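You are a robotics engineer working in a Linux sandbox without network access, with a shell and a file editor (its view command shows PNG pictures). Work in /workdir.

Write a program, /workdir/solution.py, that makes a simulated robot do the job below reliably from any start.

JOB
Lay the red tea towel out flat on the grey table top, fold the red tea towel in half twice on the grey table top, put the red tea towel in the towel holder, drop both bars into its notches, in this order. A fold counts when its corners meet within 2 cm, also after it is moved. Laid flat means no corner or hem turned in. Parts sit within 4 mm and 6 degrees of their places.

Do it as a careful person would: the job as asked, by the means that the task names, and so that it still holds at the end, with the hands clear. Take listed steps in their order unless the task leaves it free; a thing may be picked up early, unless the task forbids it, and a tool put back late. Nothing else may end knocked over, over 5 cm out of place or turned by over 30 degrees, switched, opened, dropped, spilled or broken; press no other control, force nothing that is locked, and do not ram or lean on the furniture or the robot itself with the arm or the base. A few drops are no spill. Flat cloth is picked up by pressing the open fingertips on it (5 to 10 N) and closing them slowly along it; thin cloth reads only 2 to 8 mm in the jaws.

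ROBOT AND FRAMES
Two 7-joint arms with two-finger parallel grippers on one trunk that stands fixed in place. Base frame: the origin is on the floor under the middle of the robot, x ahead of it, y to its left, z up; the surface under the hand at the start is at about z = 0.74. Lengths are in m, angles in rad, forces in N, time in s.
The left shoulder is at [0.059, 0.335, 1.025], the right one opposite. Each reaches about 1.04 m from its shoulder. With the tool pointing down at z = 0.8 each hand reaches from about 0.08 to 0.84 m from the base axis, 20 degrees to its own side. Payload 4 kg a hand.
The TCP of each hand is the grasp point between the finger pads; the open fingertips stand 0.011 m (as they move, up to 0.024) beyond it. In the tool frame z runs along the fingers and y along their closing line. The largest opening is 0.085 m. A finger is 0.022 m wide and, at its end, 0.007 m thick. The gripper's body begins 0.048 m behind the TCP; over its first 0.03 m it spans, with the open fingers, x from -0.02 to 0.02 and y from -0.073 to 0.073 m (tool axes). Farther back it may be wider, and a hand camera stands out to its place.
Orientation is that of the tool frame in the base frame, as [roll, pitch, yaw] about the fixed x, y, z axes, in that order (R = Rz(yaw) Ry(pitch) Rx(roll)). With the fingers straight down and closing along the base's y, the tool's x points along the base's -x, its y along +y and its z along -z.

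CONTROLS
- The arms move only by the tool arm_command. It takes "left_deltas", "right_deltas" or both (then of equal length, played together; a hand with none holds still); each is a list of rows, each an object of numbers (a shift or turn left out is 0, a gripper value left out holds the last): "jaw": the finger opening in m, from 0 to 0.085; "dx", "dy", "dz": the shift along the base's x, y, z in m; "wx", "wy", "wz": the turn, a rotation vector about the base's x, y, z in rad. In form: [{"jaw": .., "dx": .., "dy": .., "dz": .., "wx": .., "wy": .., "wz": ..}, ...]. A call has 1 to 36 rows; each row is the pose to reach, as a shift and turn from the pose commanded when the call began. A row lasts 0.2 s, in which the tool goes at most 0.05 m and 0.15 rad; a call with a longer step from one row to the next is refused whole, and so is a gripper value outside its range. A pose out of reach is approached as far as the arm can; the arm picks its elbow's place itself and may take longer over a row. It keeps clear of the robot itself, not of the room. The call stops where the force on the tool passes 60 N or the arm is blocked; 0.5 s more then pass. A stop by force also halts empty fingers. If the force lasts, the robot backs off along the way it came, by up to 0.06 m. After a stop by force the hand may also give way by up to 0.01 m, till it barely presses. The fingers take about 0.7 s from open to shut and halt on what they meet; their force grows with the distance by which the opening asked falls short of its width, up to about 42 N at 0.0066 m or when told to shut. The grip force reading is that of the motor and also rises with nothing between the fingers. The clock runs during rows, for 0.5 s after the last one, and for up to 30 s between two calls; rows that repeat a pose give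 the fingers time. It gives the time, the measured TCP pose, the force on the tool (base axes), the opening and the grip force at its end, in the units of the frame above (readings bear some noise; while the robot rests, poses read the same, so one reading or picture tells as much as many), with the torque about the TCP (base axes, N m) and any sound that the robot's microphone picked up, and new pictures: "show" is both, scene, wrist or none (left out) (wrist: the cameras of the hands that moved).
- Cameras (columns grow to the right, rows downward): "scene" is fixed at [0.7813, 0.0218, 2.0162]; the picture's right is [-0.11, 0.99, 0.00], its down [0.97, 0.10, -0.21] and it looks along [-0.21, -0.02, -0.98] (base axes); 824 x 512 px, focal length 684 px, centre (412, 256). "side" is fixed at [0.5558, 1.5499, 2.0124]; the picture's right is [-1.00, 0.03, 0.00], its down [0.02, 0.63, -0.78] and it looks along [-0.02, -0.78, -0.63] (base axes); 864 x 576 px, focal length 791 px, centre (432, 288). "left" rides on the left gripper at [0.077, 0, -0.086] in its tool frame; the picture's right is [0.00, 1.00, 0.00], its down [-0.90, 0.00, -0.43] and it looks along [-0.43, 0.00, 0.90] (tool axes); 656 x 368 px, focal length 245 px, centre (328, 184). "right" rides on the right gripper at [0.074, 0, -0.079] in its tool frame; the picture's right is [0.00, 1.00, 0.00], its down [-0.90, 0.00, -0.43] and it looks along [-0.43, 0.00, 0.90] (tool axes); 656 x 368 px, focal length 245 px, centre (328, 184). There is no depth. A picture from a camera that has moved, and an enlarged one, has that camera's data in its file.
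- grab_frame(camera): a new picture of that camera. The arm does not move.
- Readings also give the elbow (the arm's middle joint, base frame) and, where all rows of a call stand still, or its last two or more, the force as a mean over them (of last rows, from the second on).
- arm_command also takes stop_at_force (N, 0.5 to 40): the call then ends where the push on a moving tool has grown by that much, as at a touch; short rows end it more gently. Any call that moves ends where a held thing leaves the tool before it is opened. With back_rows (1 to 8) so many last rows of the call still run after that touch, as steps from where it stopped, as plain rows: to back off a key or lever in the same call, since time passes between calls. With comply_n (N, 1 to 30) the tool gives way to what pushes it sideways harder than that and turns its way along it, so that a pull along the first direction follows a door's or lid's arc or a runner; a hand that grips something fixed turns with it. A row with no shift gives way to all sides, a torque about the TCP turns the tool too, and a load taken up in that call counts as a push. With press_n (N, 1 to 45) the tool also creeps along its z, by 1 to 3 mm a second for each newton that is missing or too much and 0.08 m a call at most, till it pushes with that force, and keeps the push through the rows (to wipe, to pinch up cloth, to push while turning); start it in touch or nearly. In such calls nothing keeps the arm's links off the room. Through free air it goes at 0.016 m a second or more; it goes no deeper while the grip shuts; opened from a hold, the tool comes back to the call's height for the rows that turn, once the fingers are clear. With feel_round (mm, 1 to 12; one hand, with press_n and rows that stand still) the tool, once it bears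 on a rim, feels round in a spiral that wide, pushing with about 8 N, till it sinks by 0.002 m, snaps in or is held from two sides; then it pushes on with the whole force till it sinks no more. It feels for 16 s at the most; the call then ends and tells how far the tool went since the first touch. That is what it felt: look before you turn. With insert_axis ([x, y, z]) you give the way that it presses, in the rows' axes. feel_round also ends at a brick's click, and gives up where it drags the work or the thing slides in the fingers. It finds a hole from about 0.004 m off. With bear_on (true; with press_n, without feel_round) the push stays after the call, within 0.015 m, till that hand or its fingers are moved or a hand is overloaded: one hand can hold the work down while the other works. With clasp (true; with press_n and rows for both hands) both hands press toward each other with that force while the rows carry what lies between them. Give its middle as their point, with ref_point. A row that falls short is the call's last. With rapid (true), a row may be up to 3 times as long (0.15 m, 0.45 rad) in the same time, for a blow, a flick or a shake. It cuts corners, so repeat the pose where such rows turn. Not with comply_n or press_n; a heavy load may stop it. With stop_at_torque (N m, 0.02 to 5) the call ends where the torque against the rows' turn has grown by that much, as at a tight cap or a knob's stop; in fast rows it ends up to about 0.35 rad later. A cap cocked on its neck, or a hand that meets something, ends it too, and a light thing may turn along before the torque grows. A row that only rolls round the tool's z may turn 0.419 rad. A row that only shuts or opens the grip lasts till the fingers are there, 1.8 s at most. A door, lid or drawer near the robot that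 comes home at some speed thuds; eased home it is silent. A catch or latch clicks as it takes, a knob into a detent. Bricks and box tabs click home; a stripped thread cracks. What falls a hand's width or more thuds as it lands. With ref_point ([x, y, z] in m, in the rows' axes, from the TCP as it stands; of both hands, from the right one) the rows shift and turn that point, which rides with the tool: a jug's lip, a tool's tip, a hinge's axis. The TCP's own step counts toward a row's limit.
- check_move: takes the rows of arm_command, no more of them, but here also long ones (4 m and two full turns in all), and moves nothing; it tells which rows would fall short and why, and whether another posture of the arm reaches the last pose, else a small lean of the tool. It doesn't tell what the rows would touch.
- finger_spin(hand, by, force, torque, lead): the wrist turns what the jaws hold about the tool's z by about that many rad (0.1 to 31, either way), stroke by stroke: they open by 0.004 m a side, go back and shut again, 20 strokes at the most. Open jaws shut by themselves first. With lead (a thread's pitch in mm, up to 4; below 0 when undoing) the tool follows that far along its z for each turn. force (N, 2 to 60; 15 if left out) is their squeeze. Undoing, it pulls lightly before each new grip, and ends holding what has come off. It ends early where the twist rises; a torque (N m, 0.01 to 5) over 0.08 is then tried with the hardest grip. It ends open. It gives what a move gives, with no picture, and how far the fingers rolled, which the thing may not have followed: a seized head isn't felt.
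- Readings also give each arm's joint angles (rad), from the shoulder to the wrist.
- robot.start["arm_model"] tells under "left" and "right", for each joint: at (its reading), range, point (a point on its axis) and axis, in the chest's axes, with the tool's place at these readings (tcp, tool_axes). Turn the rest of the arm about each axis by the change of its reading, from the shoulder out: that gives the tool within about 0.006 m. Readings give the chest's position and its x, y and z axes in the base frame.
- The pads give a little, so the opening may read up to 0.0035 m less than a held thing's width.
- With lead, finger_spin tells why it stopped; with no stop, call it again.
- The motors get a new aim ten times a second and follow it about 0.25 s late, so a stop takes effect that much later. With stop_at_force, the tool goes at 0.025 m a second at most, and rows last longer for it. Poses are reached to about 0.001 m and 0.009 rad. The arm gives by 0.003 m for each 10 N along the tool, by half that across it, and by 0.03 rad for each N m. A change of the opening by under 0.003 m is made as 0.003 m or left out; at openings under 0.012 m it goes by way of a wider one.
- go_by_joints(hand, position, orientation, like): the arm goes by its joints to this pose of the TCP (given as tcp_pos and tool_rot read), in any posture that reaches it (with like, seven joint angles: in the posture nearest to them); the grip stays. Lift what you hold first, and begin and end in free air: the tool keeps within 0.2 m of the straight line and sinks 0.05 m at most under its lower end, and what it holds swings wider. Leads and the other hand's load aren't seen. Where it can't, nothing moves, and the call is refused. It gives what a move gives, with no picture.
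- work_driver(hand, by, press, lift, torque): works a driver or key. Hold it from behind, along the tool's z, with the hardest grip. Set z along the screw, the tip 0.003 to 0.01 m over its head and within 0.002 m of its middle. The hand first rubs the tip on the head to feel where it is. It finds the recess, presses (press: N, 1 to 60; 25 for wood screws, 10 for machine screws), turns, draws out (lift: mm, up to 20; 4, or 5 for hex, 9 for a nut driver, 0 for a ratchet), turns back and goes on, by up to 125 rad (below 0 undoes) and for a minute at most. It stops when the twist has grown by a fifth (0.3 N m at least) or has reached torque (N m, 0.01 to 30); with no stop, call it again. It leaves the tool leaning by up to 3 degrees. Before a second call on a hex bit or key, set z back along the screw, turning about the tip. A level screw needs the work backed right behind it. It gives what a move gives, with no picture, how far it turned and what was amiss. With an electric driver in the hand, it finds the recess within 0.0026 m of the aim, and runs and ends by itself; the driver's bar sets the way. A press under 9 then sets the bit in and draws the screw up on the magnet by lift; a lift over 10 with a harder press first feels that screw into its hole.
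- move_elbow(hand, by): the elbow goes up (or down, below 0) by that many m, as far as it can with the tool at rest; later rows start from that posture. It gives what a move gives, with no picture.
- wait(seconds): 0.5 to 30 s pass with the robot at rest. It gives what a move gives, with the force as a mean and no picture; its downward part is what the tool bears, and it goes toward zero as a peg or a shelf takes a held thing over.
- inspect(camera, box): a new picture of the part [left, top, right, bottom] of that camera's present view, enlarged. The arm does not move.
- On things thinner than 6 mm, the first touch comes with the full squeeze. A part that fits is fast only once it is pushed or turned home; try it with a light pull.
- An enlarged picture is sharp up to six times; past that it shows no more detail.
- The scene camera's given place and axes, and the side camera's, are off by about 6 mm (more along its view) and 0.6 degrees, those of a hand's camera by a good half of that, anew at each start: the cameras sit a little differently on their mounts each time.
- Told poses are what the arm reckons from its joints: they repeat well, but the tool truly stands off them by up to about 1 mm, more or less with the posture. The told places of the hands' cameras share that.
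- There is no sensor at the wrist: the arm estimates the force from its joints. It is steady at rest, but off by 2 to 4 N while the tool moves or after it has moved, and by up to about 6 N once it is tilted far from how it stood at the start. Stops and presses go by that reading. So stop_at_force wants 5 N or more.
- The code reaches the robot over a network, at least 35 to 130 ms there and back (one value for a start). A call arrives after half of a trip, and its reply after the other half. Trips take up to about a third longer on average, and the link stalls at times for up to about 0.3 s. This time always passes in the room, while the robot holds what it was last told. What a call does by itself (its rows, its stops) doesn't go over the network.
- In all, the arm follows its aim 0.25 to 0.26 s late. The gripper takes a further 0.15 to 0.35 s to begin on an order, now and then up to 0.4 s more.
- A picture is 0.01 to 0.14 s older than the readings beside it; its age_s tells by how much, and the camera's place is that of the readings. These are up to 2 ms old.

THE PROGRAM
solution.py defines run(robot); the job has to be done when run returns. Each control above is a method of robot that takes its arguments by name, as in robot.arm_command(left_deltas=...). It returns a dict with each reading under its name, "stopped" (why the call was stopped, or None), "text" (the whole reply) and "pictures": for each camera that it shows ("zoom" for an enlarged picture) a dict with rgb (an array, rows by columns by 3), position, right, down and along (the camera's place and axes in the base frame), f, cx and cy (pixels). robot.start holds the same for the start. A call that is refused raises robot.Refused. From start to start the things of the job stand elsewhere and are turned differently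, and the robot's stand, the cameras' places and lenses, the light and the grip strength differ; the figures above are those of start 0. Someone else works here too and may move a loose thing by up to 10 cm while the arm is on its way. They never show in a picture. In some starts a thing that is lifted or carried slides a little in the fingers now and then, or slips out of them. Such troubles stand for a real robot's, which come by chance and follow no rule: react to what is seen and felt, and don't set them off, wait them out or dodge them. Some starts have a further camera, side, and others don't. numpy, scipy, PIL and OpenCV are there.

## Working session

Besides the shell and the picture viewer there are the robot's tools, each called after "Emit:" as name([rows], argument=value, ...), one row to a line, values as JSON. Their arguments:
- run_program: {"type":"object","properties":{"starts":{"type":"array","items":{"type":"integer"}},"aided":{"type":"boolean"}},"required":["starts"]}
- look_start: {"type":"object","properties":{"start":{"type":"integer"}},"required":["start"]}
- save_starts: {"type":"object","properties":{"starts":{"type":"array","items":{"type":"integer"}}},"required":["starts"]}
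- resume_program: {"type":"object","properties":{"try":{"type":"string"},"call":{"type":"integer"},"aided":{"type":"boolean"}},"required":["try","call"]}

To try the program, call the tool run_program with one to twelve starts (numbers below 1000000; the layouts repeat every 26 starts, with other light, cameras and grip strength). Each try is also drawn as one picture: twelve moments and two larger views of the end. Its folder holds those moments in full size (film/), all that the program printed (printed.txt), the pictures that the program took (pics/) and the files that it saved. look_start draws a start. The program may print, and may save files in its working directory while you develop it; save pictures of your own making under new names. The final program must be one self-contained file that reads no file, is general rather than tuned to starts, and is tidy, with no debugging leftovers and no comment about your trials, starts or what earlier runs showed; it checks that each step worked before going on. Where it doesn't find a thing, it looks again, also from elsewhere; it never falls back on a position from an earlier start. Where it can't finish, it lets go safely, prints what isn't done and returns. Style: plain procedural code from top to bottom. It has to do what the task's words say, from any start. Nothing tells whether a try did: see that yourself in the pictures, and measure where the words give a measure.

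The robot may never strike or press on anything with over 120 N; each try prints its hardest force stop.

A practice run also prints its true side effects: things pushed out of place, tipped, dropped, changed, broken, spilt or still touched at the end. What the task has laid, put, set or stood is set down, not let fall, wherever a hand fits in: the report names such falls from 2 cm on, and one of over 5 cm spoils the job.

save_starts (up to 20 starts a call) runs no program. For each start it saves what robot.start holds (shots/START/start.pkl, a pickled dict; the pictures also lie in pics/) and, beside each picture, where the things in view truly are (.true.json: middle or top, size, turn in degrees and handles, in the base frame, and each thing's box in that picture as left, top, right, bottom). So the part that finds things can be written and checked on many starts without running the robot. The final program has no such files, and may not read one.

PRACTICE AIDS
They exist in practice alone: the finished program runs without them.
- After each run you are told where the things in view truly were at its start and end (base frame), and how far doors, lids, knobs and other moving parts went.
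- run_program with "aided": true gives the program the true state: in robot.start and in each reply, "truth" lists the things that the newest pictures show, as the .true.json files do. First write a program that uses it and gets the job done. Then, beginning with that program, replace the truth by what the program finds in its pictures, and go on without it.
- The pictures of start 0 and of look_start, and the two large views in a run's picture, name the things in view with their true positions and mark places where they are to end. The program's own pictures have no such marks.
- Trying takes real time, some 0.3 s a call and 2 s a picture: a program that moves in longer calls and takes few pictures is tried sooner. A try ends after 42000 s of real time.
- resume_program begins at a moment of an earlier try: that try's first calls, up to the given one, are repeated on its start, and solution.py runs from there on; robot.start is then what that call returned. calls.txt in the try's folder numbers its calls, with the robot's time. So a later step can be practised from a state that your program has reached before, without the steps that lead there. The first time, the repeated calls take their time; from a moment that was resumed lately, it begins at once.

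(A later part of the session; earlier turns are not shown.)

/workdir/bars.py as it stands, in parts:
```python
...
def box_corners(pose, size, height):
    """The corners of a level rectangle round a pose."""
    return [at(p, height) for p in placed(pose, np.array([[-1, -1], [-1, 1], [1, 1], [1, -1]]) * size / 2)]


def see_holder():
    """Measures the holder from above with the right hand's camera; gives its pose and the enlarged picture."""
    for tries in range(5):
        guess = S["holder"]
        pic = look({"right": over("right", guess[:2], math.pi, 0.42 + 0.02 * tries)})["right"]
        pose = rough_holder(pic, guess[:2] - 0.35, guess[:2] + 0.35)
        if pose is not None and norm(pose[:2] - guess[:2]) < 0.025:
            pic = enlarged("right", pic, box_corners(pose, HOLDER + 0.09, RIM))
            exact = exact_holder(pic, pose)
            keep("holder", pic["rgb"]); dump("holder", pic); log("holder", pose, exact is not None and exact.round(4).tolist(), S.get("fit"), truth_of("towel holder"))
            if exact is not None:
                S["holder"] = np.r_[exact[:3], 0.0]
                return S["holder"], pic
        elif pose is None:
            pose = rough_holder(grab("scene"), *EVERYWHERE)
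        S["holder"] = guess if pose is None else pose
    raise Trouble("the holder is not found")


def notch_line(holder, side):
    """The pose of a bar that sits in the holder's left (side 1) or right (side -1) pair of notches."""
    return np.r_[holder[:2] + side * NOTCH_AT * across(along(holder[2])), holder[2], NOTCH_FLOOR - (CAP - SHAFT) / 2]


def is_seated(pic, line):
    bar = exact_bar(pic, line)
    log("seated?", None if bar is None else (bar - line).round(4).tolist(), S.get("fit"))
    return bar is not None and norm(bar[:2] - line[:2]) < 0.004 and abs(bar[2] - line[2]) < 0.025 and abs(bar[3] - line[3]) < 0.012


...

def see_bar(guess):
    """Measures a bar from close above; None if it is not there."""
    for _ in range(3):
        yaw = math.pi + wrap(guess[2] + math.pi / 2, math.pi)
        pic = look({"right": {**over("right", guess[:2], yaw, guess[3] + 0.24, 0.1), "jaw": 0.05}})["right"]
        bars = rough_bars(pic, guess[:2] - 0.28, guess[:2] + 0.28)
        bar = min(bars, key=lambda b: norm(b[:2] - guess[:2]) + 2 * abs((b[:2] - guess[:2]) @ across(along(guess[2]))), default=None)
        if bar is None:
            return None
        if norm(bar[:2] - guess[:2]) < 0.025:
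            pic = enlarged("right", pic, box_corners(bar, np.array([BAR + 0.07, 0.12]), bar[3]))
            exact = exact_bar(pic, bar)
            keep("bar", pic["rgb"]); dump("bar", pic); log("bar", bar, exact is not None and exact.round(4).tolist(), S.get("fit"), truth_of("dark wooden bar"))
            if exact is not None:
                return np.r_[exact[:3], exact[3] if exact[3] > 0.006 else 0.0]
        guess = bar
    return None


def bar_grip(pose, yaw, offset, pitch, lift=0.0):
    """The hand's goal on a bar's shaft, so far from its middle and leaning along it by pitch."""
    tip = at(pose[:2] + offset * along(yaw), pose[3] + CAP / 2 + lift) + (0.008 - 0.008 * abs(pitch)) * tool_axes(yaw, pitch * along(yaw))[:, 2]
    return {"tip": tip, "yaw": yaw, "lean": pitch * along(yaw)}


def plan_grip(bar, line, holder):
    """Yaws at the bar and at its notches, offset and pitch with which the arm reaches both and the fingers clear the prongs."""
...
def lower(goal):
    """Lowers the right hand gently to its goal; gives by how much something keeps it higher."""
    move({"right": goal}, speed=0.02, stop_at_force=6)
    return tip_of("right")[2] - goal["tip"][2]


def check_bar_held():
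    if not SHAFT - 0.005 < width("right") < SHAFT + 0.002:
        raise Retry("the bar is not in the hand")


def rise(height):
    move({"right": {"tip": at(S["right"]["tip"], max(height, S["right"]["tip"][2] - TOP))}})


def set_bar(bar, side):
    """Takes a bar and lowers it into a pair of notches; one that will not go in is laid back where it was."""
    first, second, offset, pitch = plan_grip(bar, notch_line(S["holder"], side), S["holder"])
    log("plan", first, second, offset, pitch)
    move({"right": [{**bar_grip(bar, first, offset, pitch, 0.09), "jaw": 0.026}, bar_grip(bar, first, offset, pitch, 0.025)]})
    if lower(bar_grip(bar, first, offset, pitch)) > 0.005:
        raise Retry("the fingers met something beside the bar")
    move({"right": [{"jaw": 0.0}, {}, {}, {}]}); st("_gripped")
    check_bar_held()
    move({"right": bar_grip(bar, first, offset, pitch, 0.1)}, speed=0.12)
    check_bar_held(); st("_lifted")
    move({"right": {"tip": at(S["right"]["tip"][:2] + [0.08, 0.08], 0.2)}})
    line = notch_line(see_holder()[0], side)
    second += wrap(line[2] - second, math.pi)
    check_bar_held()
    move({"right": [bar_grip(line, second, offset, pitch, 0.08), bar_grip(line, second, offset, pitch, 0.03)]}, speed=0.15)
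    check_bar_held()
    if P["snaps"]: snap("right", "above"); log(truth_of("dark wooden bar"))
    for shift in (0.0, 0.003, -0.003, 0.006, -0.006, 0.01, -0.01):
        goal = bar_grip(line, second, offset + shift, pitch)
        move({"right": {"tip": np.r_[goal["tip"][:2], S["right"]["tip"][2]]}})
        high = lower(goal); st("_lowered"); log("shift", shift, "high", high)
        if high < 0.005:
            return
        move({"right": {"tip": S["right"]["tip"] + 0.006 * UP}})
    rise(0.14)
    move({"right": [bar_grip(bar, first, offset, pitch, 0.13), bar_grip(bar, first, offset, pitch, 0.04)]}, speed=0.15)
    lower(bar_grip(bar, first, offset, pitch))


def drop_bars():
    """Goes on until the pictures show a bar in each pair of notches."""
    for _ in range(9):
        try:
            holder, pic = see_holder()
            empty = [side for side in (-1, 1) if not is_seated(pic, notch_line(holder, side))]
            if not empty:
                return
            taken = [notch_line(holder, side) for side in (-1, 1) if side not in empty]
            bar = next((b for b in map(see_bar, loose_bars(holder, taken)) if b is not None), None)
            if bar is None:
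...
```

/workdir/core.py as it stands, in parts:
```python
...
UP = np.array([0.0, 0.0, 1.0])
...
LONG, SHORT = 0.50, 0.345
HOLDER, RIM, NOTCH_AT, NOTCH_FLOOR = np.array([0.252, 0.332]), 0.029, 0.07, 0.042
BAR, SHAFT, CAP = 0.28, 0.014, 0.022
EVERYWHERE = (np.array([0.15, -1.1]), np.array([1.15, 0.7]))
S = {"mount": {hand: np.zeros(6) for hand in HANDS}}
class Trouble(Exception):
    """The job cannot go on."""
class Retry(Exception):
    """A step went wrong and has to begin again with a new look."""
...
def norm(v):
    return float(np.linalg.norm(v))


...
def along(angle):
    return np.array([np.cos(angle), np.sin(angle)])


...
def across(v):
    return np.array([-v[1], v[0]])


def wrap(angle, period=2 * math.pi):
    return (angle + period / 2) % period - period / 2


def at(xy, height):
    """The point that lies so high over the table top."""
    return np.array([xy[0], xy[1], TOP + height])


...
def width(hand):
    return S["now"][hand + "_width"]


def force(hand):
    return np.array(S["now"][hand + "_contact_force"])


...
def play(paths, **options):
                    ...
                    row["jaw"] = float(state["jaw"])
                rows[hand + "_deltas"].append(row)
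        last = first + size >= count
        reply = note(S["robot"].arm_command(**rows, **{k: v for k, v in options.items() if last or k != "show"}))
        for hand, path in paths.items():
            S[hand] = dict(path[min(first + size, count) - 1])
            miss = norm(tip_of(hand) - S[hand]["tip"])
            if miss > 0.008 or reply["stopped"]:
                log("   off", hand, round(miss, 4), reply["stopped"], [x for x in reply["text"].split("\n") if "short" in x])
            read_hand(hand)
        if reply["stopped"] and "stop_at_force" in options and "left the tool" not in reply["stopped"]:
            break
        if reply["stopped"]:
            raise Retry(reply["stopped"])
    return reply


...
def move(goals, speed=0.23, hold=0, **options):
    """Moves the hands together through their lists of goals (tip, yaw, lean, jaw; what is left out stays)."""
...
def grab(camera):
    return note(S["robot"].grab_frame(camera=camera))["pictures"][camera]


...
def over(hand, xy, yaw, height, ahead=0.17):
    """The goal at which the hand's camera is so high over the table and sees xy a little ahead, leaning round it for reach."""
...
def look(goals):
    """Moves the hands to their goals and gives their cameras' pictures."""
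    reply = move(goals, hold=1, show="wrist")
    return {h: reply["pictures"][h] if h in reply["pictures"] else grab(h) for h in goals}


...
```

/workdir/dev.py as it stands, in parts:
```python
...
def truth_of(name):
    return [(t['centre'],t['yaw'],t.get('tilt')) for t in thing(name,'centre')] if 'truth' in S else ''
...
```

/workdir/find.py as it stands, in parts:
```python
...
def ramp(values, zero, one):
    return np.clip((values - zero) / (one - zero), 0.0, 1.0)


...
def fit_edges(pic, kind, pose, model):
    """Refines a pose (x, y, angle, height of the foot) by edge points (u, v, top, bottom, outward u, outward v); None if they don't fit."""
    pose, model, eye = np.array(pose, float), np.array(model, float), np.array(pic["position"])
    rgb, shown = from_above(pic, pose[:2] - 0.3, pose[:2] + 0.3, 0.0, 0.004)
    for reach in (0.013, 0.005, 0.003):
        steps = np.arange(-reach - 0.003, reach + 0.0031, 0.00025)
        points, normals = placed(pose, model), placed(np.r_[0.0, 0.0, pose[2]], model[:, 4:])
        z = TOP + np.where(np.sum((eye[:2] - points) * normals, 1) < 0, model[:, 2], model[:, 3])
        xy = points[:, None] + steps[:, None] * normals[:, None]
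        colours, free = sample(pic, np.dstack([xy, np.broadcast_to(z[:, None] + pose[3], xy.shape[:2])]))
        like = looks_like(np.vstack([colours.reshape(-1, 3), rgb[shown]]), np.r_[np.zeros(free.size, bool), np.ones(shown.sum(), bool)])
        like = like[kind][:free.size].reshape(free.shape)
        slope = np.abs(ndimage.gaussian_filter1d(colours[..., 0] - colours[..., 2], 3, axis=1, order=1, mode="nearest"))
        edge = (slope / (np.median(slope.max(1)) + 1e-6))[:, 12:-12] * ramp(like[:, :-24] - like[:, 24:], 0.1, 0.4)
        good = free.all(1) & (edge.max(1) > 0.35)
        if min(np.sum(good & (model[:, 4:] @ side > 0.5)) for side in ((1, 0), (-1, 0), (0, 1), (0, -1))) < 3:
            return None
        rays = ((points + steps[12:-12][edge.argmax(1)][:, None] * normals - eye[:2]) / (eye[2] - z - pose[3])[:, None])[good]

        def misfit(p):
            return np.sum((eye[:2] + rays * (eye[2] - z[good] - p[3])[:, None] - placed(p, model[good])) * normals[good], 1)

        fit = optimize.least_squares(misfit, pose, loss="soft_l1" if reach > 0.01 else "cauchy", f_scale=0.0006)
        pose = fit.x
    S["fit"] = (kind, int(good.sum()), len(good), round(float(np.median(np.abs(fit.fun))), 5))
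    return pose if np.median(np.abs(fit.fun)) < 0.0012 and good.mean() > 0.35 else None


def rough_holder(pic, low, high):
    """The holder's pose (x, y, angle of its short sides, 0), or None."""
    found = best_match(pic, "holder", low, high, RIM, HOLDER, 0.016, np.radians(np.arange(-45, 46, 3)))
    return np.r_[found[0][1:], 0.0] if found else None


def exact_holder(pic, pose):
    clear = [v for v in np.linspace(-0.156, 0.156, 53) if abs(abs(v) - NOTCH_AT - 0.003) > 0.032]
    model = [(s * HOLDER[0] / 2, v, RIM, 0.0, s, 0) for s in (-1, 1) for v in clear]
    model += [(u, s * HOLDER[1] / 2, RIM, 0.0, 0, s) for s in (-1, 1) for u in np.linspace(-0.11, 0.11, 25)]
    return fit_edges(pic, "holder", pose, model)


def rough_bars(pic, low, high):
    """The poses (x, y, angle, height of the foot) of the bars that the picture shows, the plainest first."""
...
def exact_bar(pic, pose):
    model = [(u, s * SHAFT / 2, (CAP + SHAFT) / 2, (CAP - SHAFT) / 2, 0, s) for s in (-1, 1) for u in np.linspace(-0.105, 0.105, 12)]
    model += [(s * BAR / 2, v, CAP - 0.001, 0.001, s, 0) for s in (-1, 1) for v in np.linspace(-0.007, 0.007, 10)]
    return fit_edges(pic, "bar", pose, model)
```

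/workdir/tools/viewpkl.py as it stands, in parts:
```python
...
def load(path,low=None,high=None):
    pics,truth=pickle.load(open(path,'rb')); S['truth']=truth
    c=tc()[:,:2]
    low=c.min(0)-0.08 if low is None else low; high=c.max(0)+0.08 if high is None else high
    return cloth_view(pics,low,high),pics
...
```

View /tmp/m.jpg

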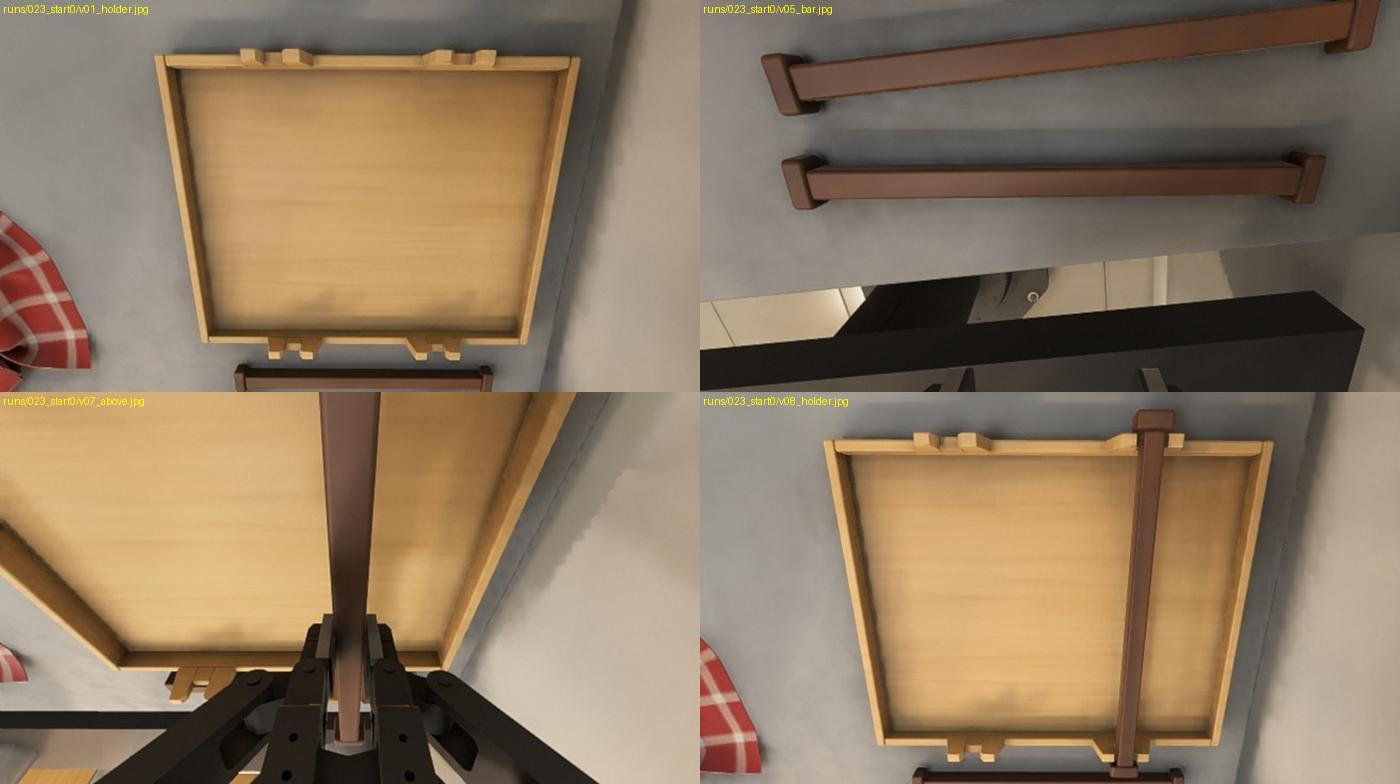

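```bash
cd /workdir; python3 - <<'E'
s=open('core.py').read()
s=s.replace("0.029, 0.07, 0.042","0.029, 0.07, 0.046")
s=s.replace('''log("   off", hand, round(miss, 4), reply["stopped"], [x for x in reply["text"].split("\\n") if "short" in x])''','''log("   off", hand, round(miss, 4), (reply["stopped"] or "")[:60], [x[:80] for x in reply["text"].split("\\n") if "short" in x])''')
open('core.py','w').write(s)
s=open('find.py').read()
s=s.replace("for reach in (0.013, 0.005, 0.003):","for reach in (0.021, 0.006, 0.003):")
open('find.py','w').write(s)

s=open('bars.py').read()
a=s.index('def is_seated'); b=s.index('def see_bar')
s=s[:a]+'''def lies_on(bar, line):
    return norm(bar[:2] - line[:2]) < 0.05 and abs((bar[:2] - line[:2]) @ across(along(line[2]))) < 0.015 and abs(wrap(bar[2] - line[2], math.pi)) < 0.1


def is_seated(pic, line):
    bar = exact_bar(pic, line)
    log("seated?", None if bar is None else (bar - line).round(4).tolist(), S.get("fit"))
    return bar is not None and norm(bar[:2] - line[:2]) < 0.0035 and abs(bar[2] - line[2]) < 0.025 and abs(bar[3] - line[3]) < 0.005


def loose_bars(holder, taken):
    """Yields rough poses of bars that are not in their notches, looking in one place after the other."""
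    for offset in ((-0.2, 0.0), (0.0, 0.0), None, (-0.1, 0.25), (0.2, 0.0)):
        if offset is None:
            bars = rough_bars(grab("scene"), *EVERYWHERE)
        else:
            xy = holder[:2] + offset
            bars = rough_bars(look({"right": {**over("right", xy, math.pi, 0.4), "jaw": 0.05}})["right"], xy - 0.35, xy + 0.35)
        log("bars at", offset, [b.round(3).tolist() for b in bars])
        yield from (bar for bar in sorted(bars, key=lambda b: (b[3] < 0.03, b[0])) if not any(lies_on(bar, line) for line in taken))


'''+s[b:]
a=s.index('def set_bar')
s=s[:a]+'''def set_bar(bar, side):
    """Takes a bar and lowers it into a pair of notches, shifting it lengthwise if an end cap lands on the prongs."""
    line = notch_line(S["holder"], side)
    first, second, offset, pitch = plan_grip(bar, line, S["holder"])
    log("plan", first, second, offset, pitch)
    move({"right": [{**bar_grip(bar, first, offset, pitch, 0.09), "jaw": 0.026}, bar_grip(bar, first, offset, pitch, 0.025)]})
    if lower(bar_grip(bar, first, offset, pitch)) > 0.005:
        raise Retry("the fingers met something beside the bar")
    move({"right": [{"jaw": 0.0}, {}, {}, {}]})
    check_bar_held()
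    carry = CARRY - line[3]
    pic = move({"right": [bar_grip(bar, first, offset, pitch, max(0.01, CARRY - bar[3])), bar_grip(line, second, offset, pitch, carry)]},
               speed=0.12, show="wrist")["pictures"]["right"]
    check_bar_held()
    seen = rough_holder(pic, line[:2] - 0.35, line[:2] + 0.35)
    log("holder still?", None if seen is None else (seen - S["holder"]).round(3).tolist(), truth_of("dark wooden bar"))
    if seen is None or norm(seen[:2] - S["holder"][:2]) > 0.012 or abs(seen[2] - S["holder"][2]) > 0.06:
        line = notch_line(see_holder()[0], side)
        second += wrap(line[2] - second, math.pi)
    move({"right": [bar_grip(line, second, offset, pitch, carry), bar_grip(line, second, offset, pitch, 0.032)]}, speed=0.12)
    check_bar_held()
    heights = []
    for shift in (0.0, 0.003, -0.003, 0.006, -0.006, 0.01, -0.01, 0.0):
        goal = bar_grip(line, second, offset + shift, pitch)
        if heights:
            move({"right": [{"tip": S["right"]["tip"] + 0.005 * UP}, {"tip": goal["tip"] + (heights[-1] + 0.005) * UP}]})
        heights.append(lower(goal)); log("shift", shift, "high", heights[-1])
        if heights[-1] < max(0.007, heights[0] - 0.006):
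            return


def drop_bars():
    """Goes on until the pictures show a bar seated in each pair of notches."""
    for _ in range(8):
        try:
            holder, pic = see_holder()
            lines = {side: notch_line(holder, side) for side in (-1, 1)}
            bars = rough_bars(pic, holder[:2] - 0.25, holder[:2] + 0.25)
            seated = [side for side, line in lines.items() if is_seated(pic, line)]
            taken = [side for side, line in lines.items() if side in seated or any(lies_on(bar, line) for bar in bars)]
            log("seated", seated, "taken", taken)
            if len(seated) == 2:
                return
            side = next(s for s in lines if s not in (seated if len(taken) == 2 else taken))
            guesses = [lines[side]] if side in taken else loose_bars(holder, [lines[s] for s in taken])
            bar = next((b for b in map(see_bar, guesses) if b is not None), None)
            if bar is None:
                raise Retry("no loose bar is seen")
            set_bar(bar, side)
        except Retry as why:
            log("again:", str(why)[:70])
            if S["right"]["jaw"] == 0.0 and width("right") > 0.005:
                lower({"tip": at(S["right"]["tip"], 0.003)})
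        move({"right": [{"jaw": 0.026}, {}, {}, {}]})
        rise(0.14)
    raise Trouble("the bars are not both in their notches")
'''
open('bars.py','w').write(s)
s=open('core.py').read()
s=s.replace("BAR, SHAFT, CAP = 0.28, 0.014, 0.022","BAR, SHAFT, CAP, CARRY = 0.28, 0.014, 0.022, 0.09")
open('core.py','w').write(s)
E
cat > tools/tbars.py <<'E'
import pickle,glob,sys,time
for f in ('core','find','bars'): exec(open(f'/workdir/{f}.py').read())
log=lambda *a:None
for s in (0,1,6,9,13,17):
  for f in sorted(glob.glob(f'/workdir/runs/023_start{s}/v*_holder.pkl'))[:9:2]:
    pic,tr=pickle.load(open(f,'rb')); h=[t for t in tr if t['name']=='towel holder' and 'centre' in t][0]; c=np.array(h['centre'][:2])
    t0=time.time(); r=rough_holder(pic,c-0.35,c+0.35); e=exact_holder(pic,r); 
    if e is None: print(f[-22:],'none'); continue
    e[3]=0; bars=rough_bars(pic,c-0.25,c+0.25); L=notch_line(e,-1); x=exact_bar(pic,L)
    print(f[-22:],np.round(e[:2]-c,4),[lies_on(b,L) for b in bars],None if x is None else np.round(x-L,4),[np.round(np.array(t['centre'])-[*L[:2],0.793],3).tolist() for t in tr if 'bar' in t['name'] and t['centre'][2]>0.77],round(time.time()-t0,1))
E
python3 tools/tbars.py
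```

```text
_start0/v01_holder.pkl [-0.0073  0.0001] [False, False] None [] 0.7
_start0/v03_holder.pkl [-0.0075 -0.0003] [False] None [] 0.7
_start0/v06_holder.pkl [0.0001 0.0005] [np.False_, False] None [[-0.004, 0.069, 0.265]] 0.7
_start0/v10_holder.pkl [0.0002 0.0004] [np.True_, False] None [[-0.001, -0.0, 0.0], [-0.003, 0.07, 0.268]] 0.8
_start0/v15_holder.pkl [0.     0.0003] [np.True_, False] None [[0.0, -0.0, 0.0], [-0.004, 0.069, 0.268]] 0.8
_start1/v01_holder.pkl none
_start1/v04_holder.pkl [0.0003 0.0002] [False] None [[-0.037, 0.093, 0.259]] 0.7
_start1/v08_holder.pkl [0.     0.0001] [np.True_, False] None [[0.001, 0.001, 0.0], [-0.034, 0.092, 0.259]] 0.7
_start1/v12_holder.pkl [ 0.0004 -0.0001] [np.True_, False] None [[0.0, 0.001, 0.0], [-0.034, 0.093, 0.259]] 0.7
_start1/v16_holder.pkl none
_start6/v01_holder.pkl [0.002  0.0029] [False, False] None [] 0.8
_start6/v04_holder.pkl none
_start6/v12_holder.pkl [-0.0004 -0.0003] [np.True_] None [[-0.001, 0.0, 0.0]] 0.7
_start6/v16_holder.pkl none
_start6/v20_holder.pkl none
_start9/v01_holder.pkl [ 0.0009 -0.0021] [False] None [] 0.7
_start9/v04_holder.pkl [-0.0004  0.0001] [np.False_] None [[-0.035, 0.083, 0.256]] 0.7
_start9/v08_holder.pkl [-0.     -0.0003] [False, False] None [] 0.7
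_start9/v33_holder.pkl [-0.0003 -0.0003] [False] None [[-0.084, 0.167, -0.02]] 0.7
_start9/v60_holder.pkl [0.0001 0.    ] [False] None [[-0.075, 0.084, 0.269]] 0.7
start13/v01_holder.pkl [-0.0035  0.0011] [False, False] None [] 0.7
start13/v04_holder.pkl [0.0001 0.0001] [False] None [] 0.8
start13/v11_holder.pkl [-0. -0.] [False, False] None [] 0.8
start13/v21_holder.pkl [-0.      0.0001] [False] None [[-0.043, 0.069, 0.267]] 0.8
start13/v28_holder.pkl [ 0.0004 -0.0001] [False] None [[-0.045, 0.069, 0.267]] 0.8
start17/v01_holder.pkl none
start17/v05_holder.pkl none
start17/v09_holder.pkl [ 0.0005 -0.0001] [np.False_] None [[-0.004, 0.071, 0.268]] 0.8
start17/v13_holder.pkl none
start17/v20_holder.pkl none
```

```bash
cd /workdir; cat > tools/tbars2.py <<'E'
import pickle,glob,sys,time
for f in ('core','find','bars'): exec(open(f'/workdir/{f}.py').read().replace("        if min(np.sum(good &","        print('   ',kind,reach,np.round(pose,4),[(int(np.sum(good & (model[:, 4:] @ side > 0.5))),int(np.sum(free.all(1) & (model[:, 4:] @ side > 0.5))),round(float(np.median(edge.max(1)[model[:, 4:] @ side > 0.5])),2)) for side in ((1, 0), (-1, 0), (0, 1), (0, -1))])\n        if min(np.sum(good &"))
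log=lambda *a:None
for f in ('023_start1/v01','023_start6/v04','023_start17/v01','023_start0/v08','023_start6/v12'):
    pic,tr=pickle.load(open(f'/workdir/runs/{f}_holder.pkl','rb')); h=[t for t in tr if t['name']=='towel holder' and 'centre' in t][0]; c=np.array(h['centre'][:2])
    print(f); r=rough_holder(pic,c-0.35,c+0.35); e=exact_holder(pic,r)
    if e is not None: e[3]=0; exact_bar(pic,notch_line(e,-1))
E
python3 tools/tbars2.py
```

```text
023_start1/v01
    holder 0.021 [ 0.616 -0.726  0.     0.   ] [(0, 0, 1.27), (31, 31, 0.93), (25, 25, 1.12), (25, 25, 0.85)]
023_start6/v04
    holder 0.021 [ 0.72  -0.276  0.     0.   ] [(0, 0, 1.11), (21, 31, 0.93), (25, 25, 1.07), (25, 25, 0.96)]
023_start17/v01
    holder 0.021 [ 0.52  -0.576  0.     0.   ] [(0, 0, 1.29), (31, 31, 0.91), (25, 25, 1.12), (25, 25, 0.89)]
023_start0/v08
    holder 0.021 [ 0.52  -0.276  0.     0.   ] [(31, 31, 1.24), (31, 31, 0.84), (25, 25, 0.99), (25, 25, 1.01)]
    holder 0.006 [ 0.5182 -0.2735 -0.0018  0.    ] [(31, 31, 1.23), (31, 31, 0.85), (25, 25, 1.01), (25, 25, 1.0)]
    holder 0.003 [ 0.5182 -0.2735 -0.0017 -0.    ] [(31, 31, 1.23), (31, 31, 0.85), (25, 25, 1.0), (25, 25, 1.0)]
    bar 0.021 [ 0.518  -0.3435 -0.0018  0.042 ] [(0, 0, 1.41), (0, 0, 2.08), (11, 12, 0.73), (10, 12, 0.88)]
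023_start6/v12
    holder 0.021 [ 0.716 -0.276  0.     0.   ] [(31, 31, 1.3), (31, 31, 0.9), (25, 25, 1.03), (25, 25, 0.91)]
    holder 0.006 [ 7.176e-01 -2.742e-01 -5.700e-03 -1.000e-04] [(31, 31, 1.29), (31, 31, 0.91), (25, 25, 1.05), (25, 25, 0.91)]
    holder 0.003 [ 7.176e-01 -2.743e-01 -5.800e-03 -1.000e-04] [(31, 31, 1.29), (31, 31, 0.91), (25, 25, 1.05), (25, 25, 0.91)]
    bar 0.021 [ 0.7172 -0.3443 -0.0058  0.042 ] [(0, 0, 2.06), (0, 0, 1.03), (12, 12, 0.95), (10, 12, 0.73)]
```

```bash
cd /workdir; python3 - <<'E'
s=open('find.py').read()
s=s.replace("""ramp(like[:, :-24] - like[:, 24:], 0.1, 0.4)
        good = free.all(1) & (edge.max(1) > 0.35)""","""ramp(like[:, :-24] - like[:, 24:], 0.1, 0.4)
        edge *= free[:, :-24] & free[:, 24:]
        good = edge.max(1) > 0.35""")
open('find.py','w').write(s)
s=open('bars.py').read()
s=s.replace('''pic = look({"right": over("right", guess[:2], math.pi, 0.42 + 0.02 * tries)})["right"]''','''jaw = 0.0 if holds("right") else 0.085
        pic = look({"right": {**over("right", guess[:2], math.pi, 0.44 + 0.02 * tries, 0.22), "jaw": jaw}})["right"]''')
s=s.replace("box_corners(pose, HOLDER + 0.09, RIM)","box_corners(pose, HOLDER + (0.13, 0.08), RIM)")
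s=s.replace('''if S["right"]["jaw"] == 0.0 and width("right") > 0.005:''','''if holds("right"):''')
open('bars.py','w').write(s)
s=open('core.py').read()
s=s.replace('''def force(hand):
    return np.array(S["now"][hand + "_contact_force"])
''','''def holds(hand):
    return S[hand]["jaw"] == 0.0 and width(hand) > 0.0005
''')
open('core.py','w').write(s)
E
sed -i 's/\[:9:2\]/[:12:3]/' tools/tbars.py; python3 tools/tbars.py | cut -c1-150; grep -n "force(" *.py | grep -v "^dev"
```

```text
_start0/v01_holder.pkl [-0.0073  0.0001] [False, False] None [] 0.7
_start0/v04_holder.pkl [0.     0.0005] [False] None [] 0.6
_start0/v10_holder.pkl [0.0002 0.0004] [np.True_, False] [-0.0007 -0.0014 -0.0006  0.0002] [[-0.001, -0.0, 0.0], [-0.003, 0.07, 0.268]] 0.7
_start0/v17_holder.pkl [0.0001 0.0002] [np.True_, False] None [[0.0, -0.0, 0.0]] 0.7
_start1/v01_holder.pkl [-0.0001 -0.0004] [False, False] None [] 0.7
_start1/v06_holder.pkl [ 0.0002 -0.0002] [np.True_, False] [-0.003   0.0019  0.0055  0.0086] [[0.001, 0.001, 0.0]] 0.7
_start1/v12_holder.pkl [ 0.0004 -0.0001] [np.True_, False] None [[0.0, 0.001, 0.0], [-0.034, 0.093, 0.259]] 0.7
_start1/v18_holder.pkl [-0.0006  0.    ] [np.True_, False] None [[-0.009, -0.001, 0.009]] 0.6
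_start6/v01_holder.pkl [0.002  0.0029] [False, False] None [] 0.7
_start6/v06_holder.pkl [-0.0003 -0.0001] [np.True_] [-0.0036 -0.0006  0.0004  0.0048] [[-0.001, 0.0, 0.0]] 0.8
_start6/v16_holder.pkl [0.0002 0.    ] [np.True_] [-0.0015 -0.0016  0.0065 -0.0007] [[-0.001, -0.0, 0.0]] 0.8
_start6/v22_holder.pkl [-0.0001 -0.0002] [np.True_, False] [-0.0018 -0.002   0.0061 -0.0016] [[-0.0, 0.0, 0.0], [-0.03, 0.066, 0.262]] 0.7
_start9/v01_holder.pkl [ 0.0009 -0.0021] [False] None [] 0.7
_start9/v06_holder.pkl [ 0.     -0.0005] [False] None [] 0.7
_start9/v33_holder.pkl [-0.0003 -0.0003] [False] None [[-0.084, 0.167, -0.02]] 0.7Traceback (most recent call last):
  File "/workdir/tools/tbars.py", line 6, in <module>
    pic,tr=pickle.load(open(f,'rb')); h=[t for t in tr if t['name']=='towel holder' and 'centre' in t][0]; c=np.array(h['centre'][:2])
                                        ~~~~~~~~~~~~~~~~~~~~~~~~~~~~~~~~~~~~~~~~~~~~~~~~~~~~~~~~~~~~~~^^^
IndexError: list index out of range
```

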